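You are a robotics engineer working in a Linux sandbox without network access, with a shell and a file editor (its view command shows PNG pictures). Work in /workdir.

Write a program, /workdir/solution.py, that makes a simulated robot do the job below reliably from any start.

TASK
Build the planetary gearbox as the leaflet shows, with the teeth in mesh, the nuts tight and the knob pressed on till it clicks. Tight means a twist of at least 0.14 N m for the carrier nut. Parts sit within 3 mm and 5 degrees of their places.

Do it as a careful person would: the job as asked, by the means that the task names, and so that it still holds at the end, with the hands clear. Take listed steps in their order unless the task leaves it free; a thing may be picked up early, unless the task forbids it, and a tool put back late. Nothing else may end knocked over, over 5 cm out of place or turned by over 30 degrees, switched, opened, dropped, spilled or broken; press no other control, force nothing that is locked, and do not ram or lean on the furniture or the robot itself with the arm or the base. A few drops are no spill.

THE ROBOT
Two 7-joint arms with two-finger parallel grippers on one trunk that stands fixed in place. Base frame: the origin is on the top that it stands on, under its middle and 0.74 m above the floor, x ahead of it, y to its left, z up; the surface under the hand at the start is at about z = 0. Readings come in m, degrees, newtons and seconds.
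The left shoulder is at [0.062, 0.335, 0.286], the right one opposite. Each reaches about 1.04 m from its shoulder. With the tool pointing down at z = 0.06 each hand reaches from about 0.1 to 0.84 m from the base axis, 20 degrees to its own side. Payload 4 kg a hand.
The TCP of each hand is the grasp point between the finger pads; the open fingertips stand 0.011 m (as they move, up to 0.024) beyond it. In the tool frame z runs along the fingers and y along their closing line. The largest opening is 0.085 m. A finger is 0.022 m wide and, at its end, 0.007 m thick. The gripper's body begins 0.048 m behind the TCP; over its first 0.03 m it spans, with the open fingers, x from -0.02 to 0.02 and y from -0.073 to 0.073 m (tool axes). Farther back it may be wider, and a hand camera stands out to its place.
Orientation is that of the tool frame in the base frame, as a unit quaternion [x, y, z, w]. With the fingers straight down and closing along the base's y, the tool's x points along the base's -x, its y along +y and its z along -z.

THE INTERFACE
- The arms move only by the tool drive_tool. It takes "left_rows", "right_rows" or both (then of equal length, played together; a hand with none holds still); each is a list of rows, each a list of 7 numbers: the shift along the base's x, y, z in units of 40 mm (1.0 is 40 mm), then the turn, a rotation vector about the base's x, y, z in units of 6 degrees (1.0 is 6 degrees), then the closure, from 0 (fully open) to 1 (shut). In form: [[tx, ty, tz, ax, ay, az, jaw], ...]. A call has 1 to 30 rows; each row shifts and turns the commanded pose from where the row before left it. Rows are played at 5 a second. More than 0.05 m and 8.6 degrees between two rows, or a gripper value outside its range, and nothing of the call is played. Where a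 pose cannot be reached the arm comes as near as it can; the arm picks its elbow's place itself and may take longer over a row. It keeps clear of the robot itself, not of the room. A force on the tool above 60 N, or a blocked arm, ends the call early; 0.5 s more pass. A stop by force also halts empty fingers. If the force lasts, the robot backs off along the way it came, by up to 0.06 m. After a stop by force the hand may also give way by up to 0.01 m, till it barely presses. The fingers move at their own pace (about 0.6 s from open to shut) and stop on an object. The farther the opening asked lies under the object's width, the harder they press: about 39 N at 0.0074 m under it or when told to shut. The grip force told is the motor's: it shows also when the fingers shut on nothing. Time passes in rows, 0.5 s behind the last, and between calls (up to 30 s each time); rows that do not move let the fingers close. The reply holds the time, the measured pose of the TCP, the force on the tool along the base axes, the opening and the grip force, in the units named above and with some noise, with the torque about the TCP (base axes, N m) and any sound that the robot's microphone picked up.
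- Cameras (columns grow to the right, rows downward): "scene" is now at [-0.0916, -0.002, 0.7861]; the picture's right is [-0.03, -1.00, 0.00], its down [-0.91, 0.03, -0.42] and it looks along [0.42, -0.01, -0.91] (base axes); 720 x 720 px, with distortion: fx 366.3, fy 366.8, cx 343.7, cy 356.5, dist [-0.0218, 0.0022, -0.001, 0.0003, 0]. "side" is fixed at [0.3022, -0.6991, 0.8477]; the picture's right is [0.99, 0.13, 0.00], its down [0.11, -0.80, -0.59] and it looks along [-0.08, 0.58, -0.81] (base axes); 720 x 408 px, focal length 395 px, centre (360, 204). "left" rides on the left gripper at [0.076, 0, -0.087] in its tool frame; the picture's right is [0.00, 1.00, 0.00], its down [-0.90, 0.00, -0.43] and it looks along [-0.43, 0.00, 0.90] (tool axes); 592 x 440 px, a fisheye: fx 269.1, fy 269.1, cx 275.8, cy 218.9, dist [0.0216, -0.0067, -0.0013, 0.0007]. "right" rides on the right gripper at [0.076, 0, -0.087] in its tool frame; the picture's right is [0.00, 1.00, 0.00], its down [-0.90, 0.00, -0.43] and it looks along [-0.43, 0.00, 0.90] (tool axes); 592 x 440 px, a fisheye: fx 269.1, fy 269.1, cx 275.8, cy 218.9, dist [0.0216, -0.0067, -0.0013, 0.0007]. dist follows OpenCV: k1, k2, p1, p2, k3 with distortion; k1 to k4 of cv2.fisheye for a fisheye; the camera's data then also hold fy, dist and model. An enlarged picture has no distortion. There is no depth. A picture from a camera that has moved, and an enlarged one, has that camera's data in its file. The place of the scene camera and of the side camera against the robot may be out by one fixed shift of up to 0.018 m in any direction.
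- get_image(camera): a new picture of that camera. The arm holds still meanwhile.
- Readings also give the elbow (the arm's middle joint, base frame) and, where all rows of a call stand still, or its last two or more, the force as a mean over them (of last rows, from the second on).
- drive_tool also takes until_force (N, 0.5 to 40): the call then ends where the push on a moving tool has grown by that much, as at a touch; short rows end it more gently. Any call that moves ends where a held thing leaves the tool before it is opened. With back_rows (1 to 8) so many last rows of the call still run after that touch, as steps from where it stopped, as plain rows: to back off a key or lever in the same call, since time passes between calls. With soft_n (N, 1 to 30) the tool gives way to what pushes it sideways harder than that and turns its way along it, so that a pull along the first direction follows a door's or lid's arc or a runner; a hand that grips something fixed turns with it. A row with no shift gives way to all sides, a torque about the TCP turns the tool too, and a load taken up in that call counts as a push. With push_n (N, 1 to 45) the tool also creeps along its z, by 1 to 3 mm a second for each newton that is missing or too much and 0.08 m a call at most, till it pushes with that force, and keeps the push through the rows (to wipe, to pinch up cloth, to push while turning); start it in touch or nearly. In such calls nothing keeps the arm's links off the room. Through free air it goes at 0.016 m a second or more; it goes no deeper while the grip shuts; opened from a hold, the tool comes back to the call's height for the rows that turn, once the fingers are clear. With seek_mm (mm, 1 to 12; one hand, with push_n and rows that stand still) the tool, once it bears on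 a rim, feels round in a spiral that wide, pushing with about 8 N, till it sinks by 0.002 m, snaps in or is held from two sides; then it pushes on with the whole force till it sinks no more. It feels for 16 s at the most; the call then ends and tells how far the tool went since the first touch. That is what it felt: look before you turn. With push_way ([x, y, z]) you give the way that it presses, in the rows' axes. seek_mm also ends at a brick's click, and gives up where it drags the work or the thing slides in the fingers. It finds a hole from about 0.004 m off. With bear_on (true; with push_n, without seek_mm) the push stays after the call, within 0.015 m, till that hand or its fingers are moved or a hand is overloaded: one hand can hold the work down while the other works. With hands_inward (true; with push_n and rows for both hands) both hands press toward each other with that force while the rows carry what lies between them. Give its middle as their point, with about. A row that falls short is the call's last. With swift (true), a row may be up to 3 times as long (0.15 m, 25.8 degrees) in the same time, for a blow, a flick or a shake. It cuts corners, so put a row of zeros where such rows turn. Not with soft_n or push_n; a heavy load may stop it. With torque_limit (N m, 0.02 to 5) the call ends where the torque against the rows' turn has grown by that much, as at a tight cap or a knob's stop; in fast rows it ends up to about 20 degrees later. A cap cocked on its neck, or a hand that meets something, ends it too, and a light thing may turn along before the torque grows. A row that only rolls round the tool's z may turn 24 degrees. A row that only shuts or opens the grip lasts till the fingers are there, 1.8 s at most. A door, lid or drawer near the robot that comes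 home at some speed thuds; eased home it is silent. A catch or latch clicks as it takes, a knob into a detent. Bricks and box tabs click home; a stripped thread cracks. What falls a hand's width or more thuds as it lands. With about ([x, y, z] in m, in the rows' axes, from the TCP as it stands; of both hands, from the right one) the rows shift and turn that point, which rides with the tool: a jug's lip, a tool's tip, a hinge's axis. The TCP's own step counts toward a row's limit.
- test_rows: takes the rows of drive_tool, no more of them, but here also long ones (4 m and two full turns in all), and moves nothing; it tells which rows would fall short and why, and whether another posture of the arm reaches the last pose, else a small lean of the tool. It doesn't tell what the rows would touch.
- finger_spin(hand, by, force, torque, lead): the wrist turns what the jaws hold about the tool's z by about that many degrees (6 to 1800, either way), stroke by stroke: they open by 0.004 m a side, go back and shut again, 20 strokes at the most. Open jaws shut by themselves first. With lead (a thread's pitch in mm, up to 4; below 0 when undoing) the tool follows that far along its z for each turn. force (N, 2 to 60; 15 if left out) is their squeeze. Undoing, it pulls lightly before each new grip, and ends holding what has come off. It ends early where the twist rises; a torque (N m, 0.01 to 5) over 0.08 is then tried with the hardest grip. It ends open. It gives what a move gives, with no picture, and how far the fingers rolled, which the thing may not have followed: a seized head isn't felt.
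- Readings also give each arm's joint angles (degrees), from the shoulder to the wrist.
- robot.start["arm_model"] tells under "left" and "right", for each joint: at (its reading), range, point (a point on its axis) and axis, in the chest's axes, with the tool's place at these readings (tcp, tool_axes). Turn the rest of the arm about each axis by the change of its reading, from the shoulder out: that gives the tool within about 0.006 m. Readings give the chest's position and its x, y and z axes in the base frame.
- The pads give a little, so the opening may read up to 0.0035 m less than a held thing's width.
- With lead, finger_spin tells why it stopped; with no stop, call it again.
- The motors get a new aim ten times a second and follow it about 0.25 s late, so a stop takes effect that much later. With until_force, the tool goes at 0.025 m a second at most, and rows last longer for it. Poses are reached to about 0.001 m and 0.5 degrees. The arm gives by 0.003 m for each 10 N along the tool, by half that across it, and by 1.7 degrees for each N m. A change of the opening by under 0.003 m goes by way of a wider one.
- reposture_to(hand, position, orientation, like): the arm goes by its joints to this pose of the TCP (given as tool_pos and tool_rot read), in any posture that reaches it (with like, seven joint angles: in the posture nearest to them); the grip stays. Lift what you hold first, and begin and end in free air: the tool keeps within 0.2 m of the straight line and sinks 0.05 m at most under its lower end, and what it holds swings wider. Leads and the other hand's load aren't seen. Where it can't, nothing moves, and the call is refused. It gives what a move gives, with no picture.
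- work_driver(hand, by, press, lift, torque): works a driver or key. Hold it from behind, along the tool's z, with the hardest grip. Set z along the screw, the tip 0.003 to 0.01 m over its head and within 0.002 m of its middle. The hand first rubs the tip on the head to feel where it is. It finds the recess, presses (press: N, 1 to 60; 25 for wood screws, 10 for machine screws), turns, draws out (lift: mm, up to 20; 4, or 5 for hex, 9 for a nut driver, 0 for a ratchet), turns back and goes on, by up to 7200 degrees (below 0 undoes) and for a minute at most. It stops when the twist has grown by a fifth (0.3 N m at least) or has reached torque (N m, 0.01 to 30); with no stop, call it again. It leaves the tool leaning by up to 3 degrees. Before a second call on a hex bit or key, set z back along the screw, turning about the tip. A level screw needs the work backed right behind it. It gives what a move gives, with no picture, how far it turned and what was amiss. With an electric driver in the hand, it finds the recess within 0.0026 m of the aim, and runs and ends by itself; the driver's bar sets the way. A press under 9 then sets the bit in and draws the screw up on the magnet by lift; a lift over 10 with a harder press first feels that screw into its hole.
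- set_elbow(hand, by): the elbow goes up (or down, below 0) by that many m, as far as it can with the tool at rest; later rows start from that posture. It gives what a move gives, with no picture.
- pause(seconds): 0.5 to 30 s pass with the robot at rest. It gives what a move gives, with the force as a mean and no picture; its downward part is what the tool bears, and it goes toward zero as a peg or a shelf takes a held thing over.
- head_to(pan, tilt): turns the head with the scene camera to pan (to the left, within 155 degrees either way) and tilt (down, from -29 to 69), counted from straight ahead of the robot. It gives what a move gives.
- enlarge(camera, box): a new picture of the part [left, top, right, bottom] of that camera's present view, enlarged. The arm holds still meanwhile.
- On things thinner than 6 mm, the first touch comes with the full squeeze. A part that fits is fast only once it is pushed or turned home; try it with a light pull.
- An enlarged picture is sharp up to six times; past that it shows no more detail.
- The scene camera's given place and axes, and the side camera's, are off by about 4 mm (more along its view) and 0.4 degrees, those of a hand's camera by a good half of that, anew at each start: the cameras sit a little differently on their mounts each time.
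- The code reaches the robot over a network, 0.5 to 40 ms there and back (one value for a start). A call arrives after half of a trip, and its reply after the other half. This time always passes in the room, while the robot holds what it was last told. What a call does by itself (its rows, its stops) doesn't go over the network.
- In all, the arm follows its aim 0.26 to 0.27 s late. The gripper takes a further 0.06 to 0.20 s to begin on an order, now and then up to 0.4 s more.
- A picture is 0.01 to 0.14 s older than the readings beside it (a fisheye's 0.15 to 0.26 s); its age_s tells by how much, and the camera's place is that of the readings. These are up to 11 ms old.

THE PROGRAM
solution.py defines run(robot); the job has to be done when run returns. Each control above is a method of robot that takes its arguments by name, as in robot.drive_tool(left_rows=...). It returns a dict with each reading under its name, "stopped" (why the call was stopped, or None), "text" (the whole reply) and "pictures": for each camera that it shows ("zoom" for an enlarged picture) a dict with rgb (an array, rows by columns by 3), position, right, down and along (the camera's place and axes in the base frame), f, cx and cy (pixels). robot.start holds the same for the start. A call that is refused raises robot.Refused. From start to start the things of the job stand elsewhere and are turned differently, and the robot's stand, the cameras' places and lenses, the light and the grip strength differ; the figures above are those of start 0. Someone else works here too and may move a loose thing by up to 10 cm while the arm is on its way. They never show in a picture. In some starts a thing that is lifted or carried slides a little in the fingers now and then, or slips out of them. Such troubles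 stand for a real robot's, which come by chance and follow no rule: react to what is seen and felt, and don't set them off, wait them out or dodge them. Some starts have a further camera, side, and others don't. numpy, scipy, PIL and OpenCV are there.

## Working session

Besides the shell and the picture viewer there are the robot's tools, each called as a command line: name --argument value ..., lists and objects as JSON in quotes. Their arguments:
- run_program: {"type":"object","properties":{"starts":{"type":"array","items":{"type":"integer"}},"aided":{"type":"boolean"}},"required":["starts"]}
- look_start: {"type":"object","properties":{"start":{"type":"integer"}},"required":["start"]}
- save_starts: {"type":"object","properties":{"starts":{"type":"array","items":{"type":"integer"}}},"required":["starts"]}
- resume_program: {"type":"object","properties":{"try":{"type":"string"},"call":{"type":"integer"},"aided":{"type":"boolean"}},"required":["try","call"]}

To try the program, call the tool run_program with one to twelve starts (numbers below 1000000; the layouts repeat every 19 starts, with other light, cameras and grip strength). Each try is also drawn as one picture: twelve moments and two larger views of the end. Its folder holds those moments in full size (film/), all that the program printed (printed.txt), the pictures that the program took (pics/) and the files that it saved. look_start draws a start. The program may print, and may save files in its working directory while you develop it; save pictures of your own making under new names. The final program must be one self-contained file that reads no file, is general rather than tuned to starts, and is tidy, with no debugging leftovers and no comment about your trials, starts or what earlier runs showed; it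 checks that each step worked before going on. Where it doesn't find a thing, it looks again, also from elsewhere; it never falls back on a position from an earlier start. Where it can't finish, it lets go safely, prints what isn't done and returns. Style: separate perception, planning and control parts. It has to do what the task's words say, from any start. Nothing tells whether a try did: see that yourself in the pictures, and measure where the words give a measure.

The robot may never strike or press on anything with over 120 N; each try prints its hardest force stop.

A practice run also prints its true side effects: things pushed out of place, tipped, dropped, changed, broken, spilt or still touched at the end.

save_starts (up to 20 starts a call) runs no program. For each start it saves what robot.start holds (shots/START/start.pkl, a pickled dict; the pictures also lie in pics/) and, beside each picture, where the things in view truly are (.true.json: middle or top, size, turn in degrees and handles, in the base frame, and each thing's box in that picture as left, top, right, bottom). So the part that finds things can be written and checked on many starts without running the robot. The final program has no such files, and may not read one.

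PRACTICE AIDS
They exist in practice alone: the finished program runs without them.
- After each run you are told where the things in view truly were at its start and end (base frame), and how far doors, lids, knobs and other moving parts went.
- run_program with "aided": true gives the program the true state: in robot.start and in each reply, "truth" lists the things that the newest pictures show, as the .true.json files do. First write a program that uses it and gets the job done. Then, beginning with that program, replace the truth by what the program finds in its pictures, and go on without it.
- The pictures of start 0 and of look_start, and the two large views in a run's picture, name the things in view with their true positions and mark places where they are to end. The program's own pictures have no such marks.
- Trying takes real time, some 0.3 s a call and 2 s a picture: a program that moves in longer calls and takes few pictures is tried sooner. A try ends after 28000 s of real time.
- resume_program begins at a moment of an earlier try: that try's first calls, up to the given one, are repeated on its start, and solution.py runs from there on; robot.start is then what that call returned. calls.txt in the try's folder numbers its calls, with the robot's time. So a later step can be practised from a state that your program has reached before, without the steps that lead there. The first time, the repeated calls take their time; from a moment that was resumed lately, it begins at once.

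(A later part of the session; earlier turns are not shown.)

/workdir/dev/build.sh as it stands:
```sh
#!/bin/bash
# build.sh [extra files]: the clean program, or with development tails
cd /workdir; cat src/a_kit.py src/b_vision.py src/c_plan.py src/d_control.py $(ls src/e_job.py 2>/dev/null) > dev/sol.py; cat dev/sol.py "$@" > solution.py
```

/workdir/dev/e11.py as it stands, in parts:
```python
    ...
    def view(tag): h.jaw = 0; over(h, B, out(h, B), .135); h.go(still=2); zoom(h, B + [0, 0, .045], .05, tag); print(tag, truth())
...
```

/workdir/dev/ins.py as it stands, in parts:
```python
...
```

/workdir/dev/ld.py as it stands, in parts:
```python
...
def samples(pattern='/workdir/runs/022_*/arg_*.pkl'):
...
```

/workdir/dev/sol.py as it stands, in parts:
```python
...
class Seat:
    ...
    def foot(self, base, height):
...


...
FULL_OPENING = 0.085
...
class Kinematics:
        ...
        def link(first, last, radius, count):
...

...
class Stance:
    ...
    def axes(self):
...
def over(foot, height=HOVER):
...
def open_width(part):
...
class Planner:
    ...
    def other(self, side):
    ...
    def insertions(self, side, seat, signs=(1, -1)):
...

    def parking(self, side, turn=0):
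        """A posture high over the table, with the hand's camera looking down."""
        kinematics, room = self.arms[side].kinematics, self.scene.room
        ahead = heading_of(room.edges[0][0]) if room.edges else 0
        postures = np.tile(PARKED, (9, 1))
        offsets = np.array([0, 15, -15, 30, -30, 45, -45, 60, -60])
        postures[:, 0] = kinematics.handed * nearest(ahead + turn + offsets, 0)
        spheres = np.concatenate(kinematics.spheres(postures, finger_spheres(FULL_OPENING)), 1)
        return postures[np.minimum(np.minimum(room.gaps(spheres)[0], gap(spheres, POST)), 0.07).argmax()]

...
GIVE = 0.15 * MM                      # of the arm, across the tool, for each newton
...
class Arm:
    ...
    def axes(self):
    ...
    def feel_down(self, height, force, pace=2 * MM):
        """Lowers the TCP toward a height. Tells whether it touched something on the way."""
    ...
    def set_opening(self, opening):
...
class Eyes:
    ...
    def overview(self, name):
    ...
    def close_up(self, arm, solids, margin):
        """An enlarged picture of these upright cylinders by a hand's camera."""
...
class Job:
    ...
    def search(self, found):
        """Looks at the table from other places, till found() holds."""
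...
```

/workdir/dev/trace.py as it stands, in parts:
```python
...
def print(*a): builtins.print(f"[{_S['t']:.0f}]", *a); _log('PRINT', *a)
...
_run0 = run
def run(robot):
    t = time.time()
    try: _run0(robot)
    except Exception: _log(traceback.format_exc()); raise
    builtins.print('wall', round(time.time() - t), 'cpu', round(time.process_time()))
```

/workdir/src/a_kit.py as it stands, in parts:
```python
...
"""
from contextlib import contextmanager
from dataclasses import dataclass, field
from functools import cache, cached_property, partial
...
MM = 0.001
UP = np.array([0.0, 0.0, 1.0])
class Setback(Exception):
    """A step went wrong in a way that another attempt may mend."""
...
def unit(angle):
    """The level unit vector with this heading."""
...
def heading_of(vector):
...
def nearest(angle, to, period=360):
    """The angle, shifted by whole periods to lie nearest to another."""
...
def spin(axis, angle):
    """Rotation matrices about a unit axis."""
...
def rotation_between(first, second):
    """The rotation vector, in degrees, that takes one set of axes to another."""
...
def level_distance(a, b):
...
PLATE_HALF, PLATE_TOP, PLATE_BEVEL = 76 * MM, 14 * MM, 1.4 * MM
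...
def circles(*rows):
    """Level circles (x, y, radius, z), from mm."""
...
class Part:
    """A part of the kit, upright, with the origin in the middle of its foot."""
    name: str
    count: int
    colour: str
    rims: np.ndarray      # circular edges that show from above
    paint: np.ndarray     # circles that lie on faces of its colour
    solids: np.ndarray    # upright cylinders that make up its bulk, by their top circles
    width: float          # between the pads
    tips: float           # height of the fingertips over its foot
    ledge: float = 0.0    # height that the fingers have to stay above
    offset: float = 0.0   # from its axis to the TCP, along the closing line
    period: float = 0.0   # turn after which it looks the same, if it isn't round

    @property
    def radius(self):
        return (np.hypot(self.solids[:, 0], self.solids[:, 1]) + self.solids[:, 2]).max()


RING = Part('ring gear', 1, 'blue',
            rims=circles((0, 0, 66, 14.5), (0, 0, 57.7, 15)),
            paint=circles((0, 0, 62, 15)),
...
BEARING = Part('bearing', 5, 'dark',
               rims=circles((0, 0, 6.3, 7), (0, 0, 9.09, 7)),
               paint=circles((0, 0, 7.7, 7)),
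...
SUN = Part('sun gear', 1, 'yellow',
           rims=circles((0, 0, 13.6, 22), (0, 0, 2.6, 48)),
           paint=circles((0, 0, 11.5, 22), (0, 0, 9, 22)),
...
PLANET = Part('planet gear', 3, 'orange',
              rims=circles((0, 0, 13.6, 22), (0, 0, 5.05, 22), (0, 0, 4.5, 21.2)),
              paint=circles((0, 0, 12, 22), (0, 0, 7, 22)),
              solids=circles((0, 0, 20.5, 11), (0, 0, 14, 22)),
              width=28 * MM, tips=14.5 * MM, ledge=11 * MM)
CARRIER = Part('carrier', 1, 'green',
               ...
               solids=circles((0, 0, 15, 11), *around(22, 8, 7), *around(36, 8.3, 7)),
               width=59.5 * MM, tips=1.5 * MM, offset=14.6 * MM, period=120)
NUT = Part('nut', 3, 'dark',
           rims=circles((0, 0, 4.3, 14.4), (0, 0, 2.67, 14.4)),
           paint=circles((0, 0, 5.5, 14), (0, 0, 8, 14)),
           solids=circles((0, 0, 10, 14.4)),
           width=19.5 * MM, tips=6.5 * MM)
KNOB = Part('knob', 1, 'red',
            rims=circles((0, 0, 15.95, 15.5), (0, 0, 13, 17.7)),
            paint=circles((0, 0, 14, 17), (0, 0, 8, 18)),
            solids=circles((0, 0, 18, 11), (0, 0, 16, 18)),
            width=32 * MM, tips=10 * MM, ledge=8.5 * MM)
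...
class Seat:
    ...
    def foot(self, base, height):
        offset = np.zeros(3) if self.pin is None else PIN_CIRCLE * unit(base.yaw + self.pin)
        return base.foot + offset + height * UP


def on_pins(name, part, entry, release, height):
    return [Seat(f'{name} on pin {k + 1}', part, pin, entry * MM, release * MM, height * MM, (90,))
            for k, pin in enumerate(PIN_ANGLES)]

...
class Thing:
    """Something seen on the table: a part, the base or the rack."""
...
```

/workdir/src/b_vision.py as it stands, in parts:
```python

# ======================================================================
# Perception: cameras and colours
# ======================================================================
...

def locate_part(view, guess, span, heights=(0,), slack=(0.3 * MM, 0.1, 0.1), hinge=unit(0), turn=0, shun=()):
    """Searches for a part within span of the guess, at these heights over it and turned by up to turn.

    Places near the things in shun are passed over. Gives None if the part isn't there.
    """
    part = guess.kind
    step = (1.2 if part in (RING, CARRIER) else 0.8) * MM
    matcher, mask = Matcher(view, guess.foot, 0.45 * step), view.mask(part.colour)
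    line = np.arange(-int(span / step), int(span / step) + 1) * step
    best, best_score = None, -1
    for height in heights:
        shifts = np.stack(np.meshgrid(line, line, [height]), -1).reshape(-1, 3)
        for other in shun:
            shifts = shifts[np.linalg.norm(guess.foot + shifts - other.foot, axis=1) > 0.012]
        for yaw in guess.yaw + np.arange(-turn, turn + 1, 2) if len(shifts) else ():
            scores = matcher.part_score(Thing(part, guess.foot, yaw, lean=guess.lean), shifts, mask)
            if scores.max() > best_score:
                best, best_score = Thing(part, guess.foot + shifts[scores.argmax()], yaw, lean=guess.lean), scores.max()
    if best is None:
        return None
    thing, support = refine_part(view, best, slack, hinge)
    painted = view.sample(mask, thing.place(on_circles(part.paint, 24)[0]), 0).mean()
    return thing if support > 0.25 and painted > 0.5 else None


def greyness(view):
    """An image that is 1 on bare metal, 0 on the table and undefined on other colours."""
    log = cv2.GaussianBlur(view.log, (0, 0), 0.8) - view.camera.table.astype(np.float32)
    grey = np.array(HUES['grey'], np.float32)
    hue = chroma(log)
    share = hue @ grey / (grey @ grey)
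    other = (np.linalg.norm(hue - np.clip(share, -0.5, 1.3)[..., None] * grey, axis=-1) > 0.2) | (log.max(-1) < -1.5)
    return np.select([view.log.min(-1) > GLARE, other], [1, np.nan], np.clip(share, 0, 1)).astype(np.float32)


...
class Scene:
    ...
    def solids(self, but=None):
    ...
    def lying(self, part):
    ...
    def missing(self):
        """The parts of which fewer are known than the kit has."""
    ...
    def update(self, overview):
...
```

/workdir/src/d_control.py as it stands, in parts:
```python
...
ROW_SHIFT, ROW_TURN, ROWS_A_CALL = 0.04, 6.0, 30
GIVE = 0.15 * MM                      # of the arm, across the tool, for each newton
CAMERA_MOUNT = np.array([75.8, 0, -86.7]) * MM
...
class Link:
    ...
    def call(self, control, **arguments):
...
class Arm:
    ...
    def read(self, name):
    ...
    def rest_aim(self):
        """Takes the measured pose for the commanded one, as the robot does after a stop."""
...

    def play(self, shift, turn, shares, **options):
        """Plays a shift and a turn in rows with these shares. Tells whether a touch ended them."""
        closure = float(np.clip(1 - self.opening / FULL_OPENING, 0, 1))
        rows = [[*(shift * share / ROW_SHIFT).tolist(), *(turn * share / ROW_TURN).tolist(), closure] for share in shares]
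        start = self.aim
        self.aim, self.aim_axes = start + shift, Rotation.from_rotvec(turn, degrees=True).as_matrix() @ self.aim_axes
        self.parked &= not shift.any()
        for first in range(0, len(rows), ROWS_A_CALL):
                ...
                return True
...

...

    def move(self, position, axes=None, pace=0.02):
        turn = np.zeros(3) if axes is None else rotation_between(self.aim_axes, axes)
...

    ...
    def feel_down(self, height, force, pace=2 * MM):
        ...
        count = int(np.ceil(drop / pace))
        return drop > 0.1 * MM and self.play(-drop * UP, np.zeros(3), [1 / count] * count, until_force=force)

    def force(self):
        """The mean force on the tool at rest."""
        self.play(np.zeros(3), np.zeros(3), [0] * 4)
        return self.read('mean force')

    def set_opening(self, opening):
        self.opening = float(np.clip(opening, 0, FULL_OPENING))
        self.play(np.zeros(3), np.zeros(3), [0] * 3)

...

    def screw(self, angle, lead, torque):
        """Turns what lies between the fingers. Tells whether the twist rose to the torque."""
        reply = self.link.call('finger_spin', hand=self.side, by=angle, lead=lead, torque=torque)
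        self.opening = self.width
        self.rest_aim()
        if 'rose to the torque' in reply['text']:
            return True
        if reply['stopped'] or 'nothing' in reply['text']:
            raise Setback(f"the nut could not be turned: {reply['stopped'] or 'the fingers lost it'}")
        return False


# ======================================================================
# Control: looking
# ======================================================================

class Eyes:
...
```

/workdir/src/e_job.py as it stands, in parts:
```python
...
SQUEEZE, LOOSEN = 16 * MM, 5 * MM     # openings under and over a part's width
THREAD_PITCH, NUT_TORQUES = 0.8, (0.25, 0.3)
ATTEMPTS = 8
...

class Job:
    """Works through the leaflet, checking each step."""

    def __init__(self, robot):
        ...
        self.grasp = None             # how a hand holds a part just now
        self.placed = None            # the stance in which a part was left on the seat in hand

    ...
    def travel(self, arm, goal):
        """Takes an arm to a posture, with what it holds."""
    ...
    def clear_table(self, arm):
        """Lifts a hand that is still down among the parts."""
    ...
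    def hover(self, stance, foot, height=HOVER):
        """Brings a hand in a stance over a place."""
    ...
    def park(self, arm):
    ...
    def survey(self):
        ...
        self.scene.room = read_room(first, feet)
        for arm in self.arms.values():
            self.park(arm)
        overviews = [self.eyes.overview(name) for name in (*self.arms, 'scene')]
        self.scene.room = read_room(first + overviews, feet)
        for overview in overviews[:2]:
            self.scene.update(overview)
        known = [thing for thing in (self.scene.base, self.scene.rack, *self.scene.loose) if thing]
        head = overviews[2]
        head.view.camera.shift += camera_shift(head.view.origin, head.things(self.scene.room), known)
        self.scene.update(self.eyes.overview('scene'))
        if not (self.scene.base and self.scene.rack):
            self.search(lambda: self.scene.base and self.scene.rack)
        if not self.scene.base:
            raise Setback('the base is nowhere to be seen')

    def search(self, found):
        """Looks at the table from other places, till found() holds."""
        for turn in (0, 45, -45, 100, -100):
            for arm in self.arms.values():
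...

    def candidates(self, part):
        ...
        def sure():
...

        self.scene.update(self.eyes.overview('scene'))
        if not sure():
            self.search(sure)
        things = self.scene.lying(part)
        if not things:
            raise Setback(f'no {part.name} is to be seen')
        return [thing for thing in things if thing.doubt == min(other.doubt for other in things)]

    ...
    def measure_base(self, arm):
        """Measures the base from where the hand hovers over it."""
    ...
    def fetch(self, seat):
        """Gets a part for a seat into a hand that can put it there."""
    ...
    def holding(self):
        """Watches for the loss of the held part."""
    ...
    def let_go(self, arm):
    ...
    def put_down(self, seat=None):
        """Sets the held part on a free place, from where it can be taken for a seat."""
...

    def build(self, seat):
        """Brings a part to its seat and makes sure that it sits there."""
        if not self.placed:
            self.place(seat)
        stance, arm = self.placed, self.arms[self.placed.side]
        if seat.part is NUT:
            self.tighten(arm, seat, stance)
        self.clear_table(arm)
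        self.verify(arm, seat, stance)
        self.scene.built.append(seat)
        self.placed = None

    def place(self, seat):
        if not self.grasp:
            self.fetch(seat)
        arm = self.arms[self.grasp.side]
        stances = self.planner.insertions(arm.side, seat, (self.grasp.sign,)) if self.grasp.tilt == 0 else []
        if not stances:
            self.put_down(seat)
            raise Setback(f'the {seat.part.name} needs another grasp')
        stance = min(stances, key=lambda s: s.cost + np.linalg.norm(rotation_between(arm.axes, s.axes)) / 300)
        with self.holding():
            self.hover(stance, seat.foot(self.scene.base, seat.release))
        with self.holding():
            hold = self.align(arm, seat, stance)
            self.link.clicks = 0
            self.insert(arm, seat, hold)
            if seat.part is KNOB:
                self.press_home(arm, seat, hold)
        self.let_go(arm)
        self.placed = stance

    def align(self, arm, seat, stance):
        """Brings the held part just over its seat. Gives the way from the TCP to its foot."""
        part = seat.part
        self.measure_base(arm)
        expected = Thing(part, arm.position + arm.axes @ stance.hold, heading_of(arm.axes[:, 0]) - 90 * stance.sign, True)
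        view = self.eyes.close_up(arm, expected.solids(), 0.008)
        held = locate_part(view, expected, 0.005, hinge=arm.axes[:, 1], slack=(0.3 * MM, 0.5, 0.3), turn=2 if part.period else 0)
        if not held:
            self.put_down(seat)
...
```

```bash
cd /workdir; python3 - <<'EOF'
p='src/d_control.py'; s=open(p).read()
a=s.index("    def play("); b=s.index("    def move(")
s=s[:a]+'''    def play(self, shifts, turns=0.0, **options):
        """Plays rows of shifts and of turns about one axis. Tells whether a touch ended them."""
        turns = np.broadcast_to(turns, shifts.shape)
        closure = np.full(len(shifts), np.clip(1 - self.opening / FULL_OPENING, 0, 1))
        rows = np.column_stack([shifts / ROW_SHIFT, turns / ROW_TURN, closure]).tolist()
        start, shift = self.aim, shifts.sum(0)
        self.aim, self.aim_axes = start + shift, Rotation.from_rotvec(turns.sum(0), degrees=True).as_matrix() @ self.aim_axes
        self.parked &= not shifts.any()
        for first in range(0, len(rows), ROWS_A_CALL):
            reply = self.link.call('drive_tool', **{f'{self.side}_rows': rows[first:first + ROWS_A_CALL]}, **options)
            if 'as much as was asked' in (reply['stopped'] or ''):
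                self.aim = start + shift * ((self.read('tool_pos') - start) @ shift) / (shift @ shift)
                return True
            if reply['stopped'] or 'out of reach' in reply['text']:
                self.rest_aim()
                raise Setback(f"the {self.side} arm stopped: {reply['stopped'] or 'out of reach'}")
        return False

    def shift(self, shift, turn=np.zeros(3), pace=0.02):
        """Moves gently by a shift and a turn, at most by pace in a row."""
        count = 1 + int(np.ceil(1.6 * max(np.linalg.norm(shift) / pace, np.linalg.norm(turn) / 5)))
        shares = np.sin(np.pi * (np.arange(count) + 0.5) / count)[:, None]
        self.play(shift * shares / shares.sum(), turn * shares / shares.sum())

    def jiggle(self, shift, radius, twist):
        """Makes a shift, circles round its end and twists to and fro."""
        t = np.linspace(0, 1, 25)[:, None]
        path = np.minimum(8 * t, 1) * shift + radius * (1 - (2 * t - 1)**4) * unit(720 * t[:, 0])
        self.play(np.diff(path, axis=0), np.diff(twist * np.sin(2 * np.pi * t), axis=0) * UP)

'''+s[b:]
s=s.replace("self.play(-drop * UP, np.zeros(3), [1 / count] * count, until_force=force)","self.play(np.tile(-drop / count * UP, (count, 1)), until_force=force)")
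s=s.replace("self.play(np.zeros(3), np.zeros(3), [0] * 4)","self.play(np.zeros((4, 3)))").replace("self.play(np.zeros(3), np.zeros(3), [0] * 3)","self.play(np.zeros((3, 3)))")
a=s.index("    def screw("); b=s.index("# ======================================================================\n# Control: looking")
s=s[:a]+'''    def screw(self, angle, lead, torque):
        """Turns what lies between the fingers. Gives the twist that ended the turn, or 0."""
        reply = self.link.call('finger_spin', hand=self.side, by=angle, lead=lead, torque=torque)
        self.opening = self.width
        self.rest_aim()
        stopped = reply['stopped'] or ''
        if 'rose to the torque' in stopped:
            return torque
        if twist := re.search(r'about (\\d+\\.\\d+) N m', stopped):
            return float(twist[1])
        if stopped:
            raise Setback(f'the fingers could not turn: {stopped}')
        return 0


'''+s[b:]
s=s.replace("GIVE = 0.15 * MM                      # of the arm, across the tool, for each newton","GIVE = 0.2 * MM                       # of the arm and the pads, across the tool, for each newton")
open(p,'w').write(s)

p='src/a_kit.py'; s=open(p).read()
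s=s.replace('"""\nfrom contextlib','"""\nimport re\nfrom contextlib')
s=s.replace("""    period: float = 0.0   # turn after which it looks the same, if it isn't round
""","""    period: float = 0.0   # turn after which it looks the same, if it isn't round
    twist: float = 0.0    # turn to and fro that helps it onto its seat
""")
s=s.replace("tips=14.5 * MM, ledge=11 * MM)","tips=14.5 * MM, ledge=11 * MM, twist=14)").replace("offset=14.6 * MM, period=120)","offset=14.6 * MM, period=120, twist=1.2)")
open(p,'w').write(s)

p='src/b_vision.py'; s=open(p).read()
s=s.replace(", turn=0, shun=()):",", turn=0):").replace("""    Places near the things in shun are passed over. Gives None if the part isn't there.
""","""    Gives None if the part isn't there.
""").replace("""        for other in shun:
            shifts = shifts[np.linalg.norm(guess.foot + shifts - other.foot, axis=1) > 0.012]
""","").replace(" if len(shifts) else ():",":").replace("""    if best is None:
        return None
    thing, support""","""    thing, support""")
s=s.replace('''def greyness(view):''','''def along_sight(view, thing, near, spreads):
    """The foot on the line of sight to a part that is likeliest, if it is expected near a point with these spreads."""
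    ray = thing.foot + thing.kind.rims[0, 3] * UP - view.origin
    weighted = ray / np.square(spreads)
    return thing.foot + ray * ((near - thing.foot) @ weighted) / (ray @ weighted)


def greyness(view):''')
open(p,'w').write(s)
EOF
grep -n "stopped" runs/022_start0/calls.txt | head -3; tail -3 runs/022_start0/calls.txt | cut -c1-200
```

```text
499 1321.5 s pause
500 1321.5 s enlarge
501 1326.3 s reposture_to
```

```bash
cd /workdir; sed -i "s/        if 'rose to the torque' in stopped:/        if 'rose to the torque' in reply['text']:/" src/d_control.py; dev/build.sh; cd dev; cat > /tmp/a.py <<'EOF'
exec(open('/workdir/dev/ld.py').read())
import collections
acc = collections.defaultdict(list)
for f, v, g, span, k, x, tr in samples():
    if span > 0.01: continue
    k['slack'] = (3 * MM,) + k.get('slack', (0, .1, .1))[1:]
    y = locate_part(v, g, span, **k)
    if y is None: continue
    top = {'ring gear': 15, 'bearing': 7, 'sun gear': 48, 'planet gear': 22, 'carrier': 11, 'nut': 14, 'knob': 17.3}[g.kind.name]
    tz = (np.mean(tr['foot_top_z']) - g.foot[2]) * 1000 - top / 2
    acc[g.kind.name, span].append(((y.foot[2] - g.foot[2]) * 1000, tz))
for k, a in sorted(acc.items()):
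    a = np.array(a); e = a[:, 0] - a[:, 1]; print(f'{k[0]:12}{k[1]} n{len(a):3} fit z {a[:,0].mean():5.2f} sd {a[:,0].std():.2f} true {a[:,1].mean():5.2f} sd {a[:,1].std():.2f}  err {e.mean():5.2f} sd {e.std():.2f}')
EOF
python3 /tmp/a.py
```

```text
bearing     0.003 n 26 fit z -0.51 sd 0.29 true -0.04 sd 0.13  err -0.47 sd 0.29
bearing     0.005 n 26 fit z -0.81 sd 0.56 true -0.56 sd 0.57  err -0.25 sd 0.40
carrier     0.003 n  5 fit z -0.20 sd 0.36 true -1.00 sd 0.00  err  0.80 sd 0.36
carrier     0.005 n  5 fit z -0.36 sd 0.37 true -0.80 sd 0.39  err  0.44 sd 0.20
knob        0.003 n  2 fit z -0.20 sd 0.00 true  0.35 sd 0.00  err -0.55 sd 0.00
knob        0.005 n  2 fit z -1.38 sd 0.00 true -0.45 sd 0.10  err -0.93 sd 0.09
nut         0.003 n  6 fit z  0.06 sd 0.98 true -0.00 sd 0.00  err  0.06 sd 0.98
nut         0.005 n  9 fit z -0.95 sd 0.81 true -0.56 sd 0.70  err -0.39 sd 0.43
planet gear 0.003 n 16 fit z  3.59 sd 1.59 true  0.00 sd 0.00  err  3.59 sd 1.59
planet gear 0.005 n 16 fit z  0.06 sd 0.43 true -0.55 sd 0.51  err  0.61 sd 0.25
ring gear   0.003 n  6 fit z -0.99 sd 0.26 true  0.00 sd 0.00  err -0.99 sd 0.26
ring gear   0.005 n  6 fit z -1.11 sd 0.28 true -0.31 sd 0.26  err -0.80 sd 0.44
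sun gear    0.003 n  6 fit z -0.46 sd 0.36 true  0.00 sd 0.00  err -0.46 sd 0.36
sun gear    0.005 n  7 fit z -1.40 sd 0.30 true -0.32 sd 0.47  err -1.08 sd 0.22
```

```bash
cd /workdir; python3 - <<'EOF'
p='src/a_kit.py'; s=open(p).read()
s=s.replace("circles((0, 0, 66, 14.5), (0, 0, 57.7, 15))","circles((0, 0, 65.75, 14.5), (0, 0, 57.5, 15))")
s=s.replace("circles((0, 0, 6.3, 7), (0, 0, 9.09, 7))","circles((0, 0, 6.29, 7), (0, 0, 9.07, 7))")
s=s.replace("circles((0, 0, 13.6, 22), (0, 0, 2.6, 48))","circles((0, 0, 13.52, 22), (0, 0, 2.6, 48))")
s=s.replace("circles((0, 0, 13.6, 22), (0, 0, 5.05, 22), (0, 0, 4.5, 21.2))","circles((0, 0, 13.66, 22), (0, 0, 5.07, 22), (0, 0, 4.5, 21.2))")
s=s.replace("circles((0, 0, 4.3, 14.4), (0, 0, 2.67, 14.4))","circles((0, 0, 4.3, 14), (0, 0, 2.67, 14))")
s=s.replace("circles((0, 0, 15.95, 15.5), (0, 0, 13, 17.7))","circles((0, 0, 15.85, 15.5), (0, 0, 12.9, 17.7))")
open(p,'w').write(s)

p='src/b_vision.py'; s=open(p).read()
a=s.index("def along_sight"); b=s.index("def greyness")
s=s[:a]+'''def locate_on_seat(view, seat, base):
    """The part that sits on a seat or is stuck above it, or None."""
    seated = Thing(seat.part, seat.foot(base, seat.height), base.yaw, True)
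    for heights in ([0], np.arange(0, seat.entry - seat.height + 3 * MM, 2 * MM)):
        thing = locate_part(view, seated, 0.003, heights)
        if thing:
            ray = thing.foot + thing.kind.rims[0, 3] * UP - view.origin
            thing.foot = thing.foot + ray * ((seated.foot - thing.foot)[:2] @ ray[:2]) / (ray[:2] @ ray[:2])
            if seat.holds(thing, base):
                break
    return thing


'''+s[b:]
open(p,'w').write(s)

p='src/a_kit.py'; s=open(p).read()
s=s.replace("""        return base.foot + offset + height * UP
""","""        return base.foot + offset + height * UP

    def holds(self, thing, base, over=2.6 * MM):
        \"\"\"Whether a part is on this seat, and at most so far over its final height.\"\"\"
        return level_distance(thing.foot, self.foot(base, 0)) < 1.6 * MM and thing.foot[2] < self.height + over
""")
open(p,'w').write(s)

p='src/e_job.py'; s=open(p).read()
a=s.index("    def build("); b=s.index("def run(robot)")
s=s[:a]+'''    def build(self, seat):
        """Brings a part to its seat and makes sure that it sits there."""
        if not self.placed:
            self.place(seat)
        thing = self.inspect(seat)
        if seat.part is NUT and seat.holds(thing, self.scene.base, over=9 * MM):
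            self.tighten(seat, thing)
            if not seat.holds(self.inspect(seat), self.scene.base):
                raise Setback(f'the {seat.name} is not all the way down')
        elif not seat.holds(thing, self.scene.base):
            self.scene.loose.append(thing)
            self.placed = None
            raise Setback(f'the {seat.name} does not sit right')
        self.scene.built.append(seat)
        self.placed = None

    def place(self, seat):
        """Fetches a part and leaves it on its seat."""
        if not self.grasp:
            self.fetch(seat)
        arm = self.arms[self.grasp.side]
        stances = self.planner.insertions(arm.side, seat, (self.grasp.sign,)) if self.grasp.tilt == 0 else []
        if not stances:
            self.put_down(seat)
            raise Setback(f'the {seat.part.name} needs another grasp')
        stance = min(stances, key=lambda s: s.cost + np.linalg.norm(rotation_between(arm.axes, s.axes)) / 300)
        with self.holding():
            self.hover(stance, seat.foot(self.scene.base, seat.release))
        with self.holding():
            hold = self.align(arm, seat, stance)
            self.link.clicks = 0
            self.insert(arm, seat, hold)
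            if seat.part is KNOB:
                self.press_home(arm, seat, hold)
        self.let_go(arm)
        self.placed = stance

    def align(self, arm, seat, stance):
        """Brings the held part just over its seat. Gives the way from the TCP to its foot."""
        part = seat.part
        self.measure_base(arm)
        expected = Thing(part, arm.position + arm.axes @ stance.hold, heading_of(arm.axes[:, 0]) - 90 * stance.sign, True)
        view = self.eyes.close_up(arm, expected.solids(), 0.008)
        held = locate_part(view, expected, 0.005, hinge=arm.axes[:, 1], slack=(1.5 * MM, 0.7, 0.3), turn=2 if part.period else 0)
        if not held or np.linalg.norm(held.foot - expected.foot) > 4 * MM or held.lean[2, 2] < np.cos(np.radians(3)):
            self.put_down(seat)
            raise Setback(f'the {part.name} sits askew in the fingers')
        turn = spin(UP, np.float64(nearest(self.scene.base.yaw - held.yaw, 0, part.period) if part.period else 0))
        hold = turn @ (held.foot - arm.position)
        arm.move(seat.foot(self.scene.base, seat.entry + 5 * MM) - hold, turn @ arm.aim_axes)
        return hold

    def insert(self, arm, seat, hold):
        """Lowers the held part onto its seat. Where it is stopped, it gives way to the side and is jiggled."""
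        bottom, stops = seat.release - hold[2], []
        while arm.feel_down(bottom, 4) and arm.position[2] > bottom + 1.5 * MM:
            stuck = sum(arm.position[2] > stop - 1.5 * MM for stop in stops)
            if stuck == 5 or len(stops) == 15:
                if arm.position[2] + hold[2] < seat.entry - 2.5 * MM:
                    return
                self.clear_table(arm)
                raise Setback(f'the {seat.part.name} does not go onto its seat')
            stops.append(arm.position[2])
            arm.shift(-2 * MM * UP)
            force = arm.force()
            aside = np.clip(force * GIVE, -MM, MM) * [1, 1, 0]
            if force[2] > 1.5 or stuck:
                arm.jiggle(aside, (0.8 + 0.4 * stuck) * MM, seat.part.twist)
            else:
                arm.shift(aside)

    def press_home(self, arm, seat, hold):
        """Presses the knob down till it clicks."""
        for force in (10, 20, 35):
            if not self.link.clicks:
                arm.feel_down(seat.height - hold[2] - 0.012, force, pace=1.5 * MM)

    def tighten(self, seat, nut):
        """Runs a nut down its thread, till two turns in a row have found it tight."""
        arm = self.arms[self.placed.side]
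        arm.set_opening(open_width(NUT))
        position = self.placed.position(seat.foot(self.scene.base, np.clip(nut.foot[2], seat.height, seat.release)))
        arm.move(position + 0.015 * UP)
        if arm.feel_down(position[2], 6):
            raise Setback(f'the fingers met something beside the {seat.name}')
        tight = []
        while tight[-2:] != [True, True]:
            if len(tight) == 8:
                raise Setback(f'the {seat.name} does not come tight')
            tight.append(arm.screw(900, THREAD_PITCH, NUT_TORQUE) >= LEAST_NUT_TORQUE)

    def inspect(self, seat):
        """Measures the part that was left on a seat, if need be from several sides."""
        arm = self.arms[self.placed.side]
        if arm.opening < seat.part.width + LOOSEN / 2:
            arm.set_opening(seat.part.width + LOOSEN)
        others = [stance for stance in self.planner.insertions(arm.side, seat)
                  if abs(nearest(stance.facing - self.placed.facing, 0)) > 50]
        for stance in [self.placed] + others[:2]:
            self.hover(stance, seat.foot(self.scene.base, seat.release))
            self.measure_base(arm)
            bulk = [Thing(seat.part, seat.foot(self.scene.base, height), self.scene.base.yaw, True).solids()
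                    for height in (seat.height, seat.entry)]
            thing = locate_on_seat(self.eyes.close_up(arm, np.vstack(bulk), 0.01), seat, self.scene.base)
            if thing:
                self.placed = stance
                return thing
        self.placed = None
        raise Setback(f'the {seat.part.name} is not on its seat')


'''+s[b:]
a=s.index("THREAD_PITCH, NUT"); b=s.index("class Job")
s=s[:a]+'''THREAD_PITCH = 0.8                    # mm
NUT_TORQUE, LEAST_NUT_TORQUE = 0.23, 0.17
ATTEMPTS = 8


'''+s[b:]
s=s.replace("""        if not (self.scene.base and self.scene.rack):
            self.search(lambda: self.scene.base and self.scene.rack)
""","""        self.search(lambda: self.scene.base and not self.scene.missing())
""")
s=s.replace("""            for arm in self.arms.values():
                self.park(self.planner.other(arm.side))
                self.travel(arm, self.planner.parking(arm.side, turn))
                arm.parked = turn == 0
                for name in (arm.side, 'scene'):
                    self.scene.update(self.eyes.overview(name))
                if found():
                    return
""","""            for arm in self.arms.values():
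                if found():
                    return
                self.park(self.planner.other(arm.side))
                self.travel(arm, self.planner.parking(arm.side, turn))
                arm.parked = turn == 0
                for name in (arm.side, 'scene'):
                    self.scene.update(self.eyes.overview(name))
""")
s=s.replace("for turn in (0, 45, -45, 100, -100):","for turn in (45, -45, 0, 100, -100):")
s=s.replace("""        if not sure():
            self.search(sure)
        things = self.scene.lying(part)
""","""        self.search(sure)
        things = self.scene.lying(part)
        things = [thing for thing in things if level_distance(thing.foot, self.scene.base.foot) < PLATE_HALF] or things
""")
s=s.replace("# the stance in which a part was left on the seat in hand","# the stance in which a part was left on the next seat")
open(p,'w').write(s)
EOF
dev/build.sh dev/trace.py; cd dev; python3 /tmp/a.py | grep 0.005; python3 t_fit.py | grep -E "FAIL|0.003"
```

```text
bearing     0.005 n 26 fit z -0.61 sd 0.56 true -0.56 sd 0.57  err -0.04 sd 0.40
carrier     0.005 n  5 fit z -0.36 sd 0.37 true -0.80 sd 0.39  err  0.44 sd 0.20
knob        0.005 n  2 fit z -0.74 sd 0.00 true -0.45 sd 0.10  err -0.28 sd 0.10
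nut         0.005 n  9 fit z -0.67 sd 0.81 true -0.56 sd 0.70  err -0.11 sd 0.43
planet gear 0.005 n 16 fit z -0.33 sd 0.43 true -0.55 sd 0.51  err  0.22 sd 0.25
ring gear   0.005 n  6 fit z -0.77 sd 0.29 true -0.31 sd 0.26  err -0.45 sd 0.45
sun gear    0.005 n  7 fit z -1.11 sd 0.31 true -0.32 sd 0.47  err -0.80 sd 0.21
FAIL 022_start3/arg_0411_planet.pkl 0.0 [0.179, 0.634, 0.011]
bearing     0.003 n 26 toward  0.12 sd 0.27 [-0.48  0.54]  side -0.06 sd 0.19  support 0.80 0.86
carrier     0.003 n  5 toward  0.16 sd 0.25 [-0.18  0.44]  side -0.07 sd 0.24  support 0.43 0.55
knob        0.003 n  2 toward -0.39 sd 0.21 [-0.60 -0.18]  side  0.03 sd 0.06  support 0.79 0.80
nut         0.003 n  6 toward  0.21 sd 0.19 [-0.07  0.44]  side -0.05 sd 0.10  support 0.69 0.80
planet gear 0.003 n 16 toward -0.02 sd 0.39 [-0.59  0.85]  side -0.14 sd 0.37  support 0.41 0.53
ring gear   0.003 n  6 toward -0.17 sd 0.33 [-0.71  0.37]  side  0.12 sd 0.28  support 0.60 0.68
sun gear    0.003 n  6 toward -0.23 sd 0.24 [-0.66  0.00]  side  0.07 sd 0.31  support 0.67 0.72
```

```bash
cd /workdir; sed -i 's/circles((0, 0, 13.52, 22), (0, 0, 2.6, 48))/circles((0, 0, 13.45, 22), (0, 0, 2.55, 48))/' src/a_kit.py; sed -i "s/builtins.print('wall', round(time.time() - t), 'cpu', round(time.process_time()))/builtins.print('wall', round(time.time() - t), 'cpu', round(time.process_time()), 'MB', __import__('resource').getrusage(0).ru_maxrss >> 10)/" dev/trace.py; dev/build.sh dev/trace.py; cd dev; python3 /tmp/a.py | grep "sun"; python3 -m pyflakes sol.py 2>&1 | head; nohup sh -c 'for i in $(seq 20); do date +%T; free -m | sed -n 2p; ps -eo rss,pcpu,cmd --sort=-rss | head -3 | cut -c1-100; sleep 20; done' > /tmp/mem.txt 2>&1 &
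sleep 1; df -h /workdir | tail -1; du -sh /workdir/runs
```

```text
sun gear    0.003 n  6 fit z  0.34 sd 0.30 true  0.00 sd 0.00  err  0.34 sd 0.30
sun gear    0.005 n  7 fit z -0.71 sd 0.29 true -0.32 sd 0.47  err -0.39 sd 0.24
python3.13: No module named pyflakes
/dev/vda        252G  2.4G   79G   3% /
870M	/workdir/runs
```

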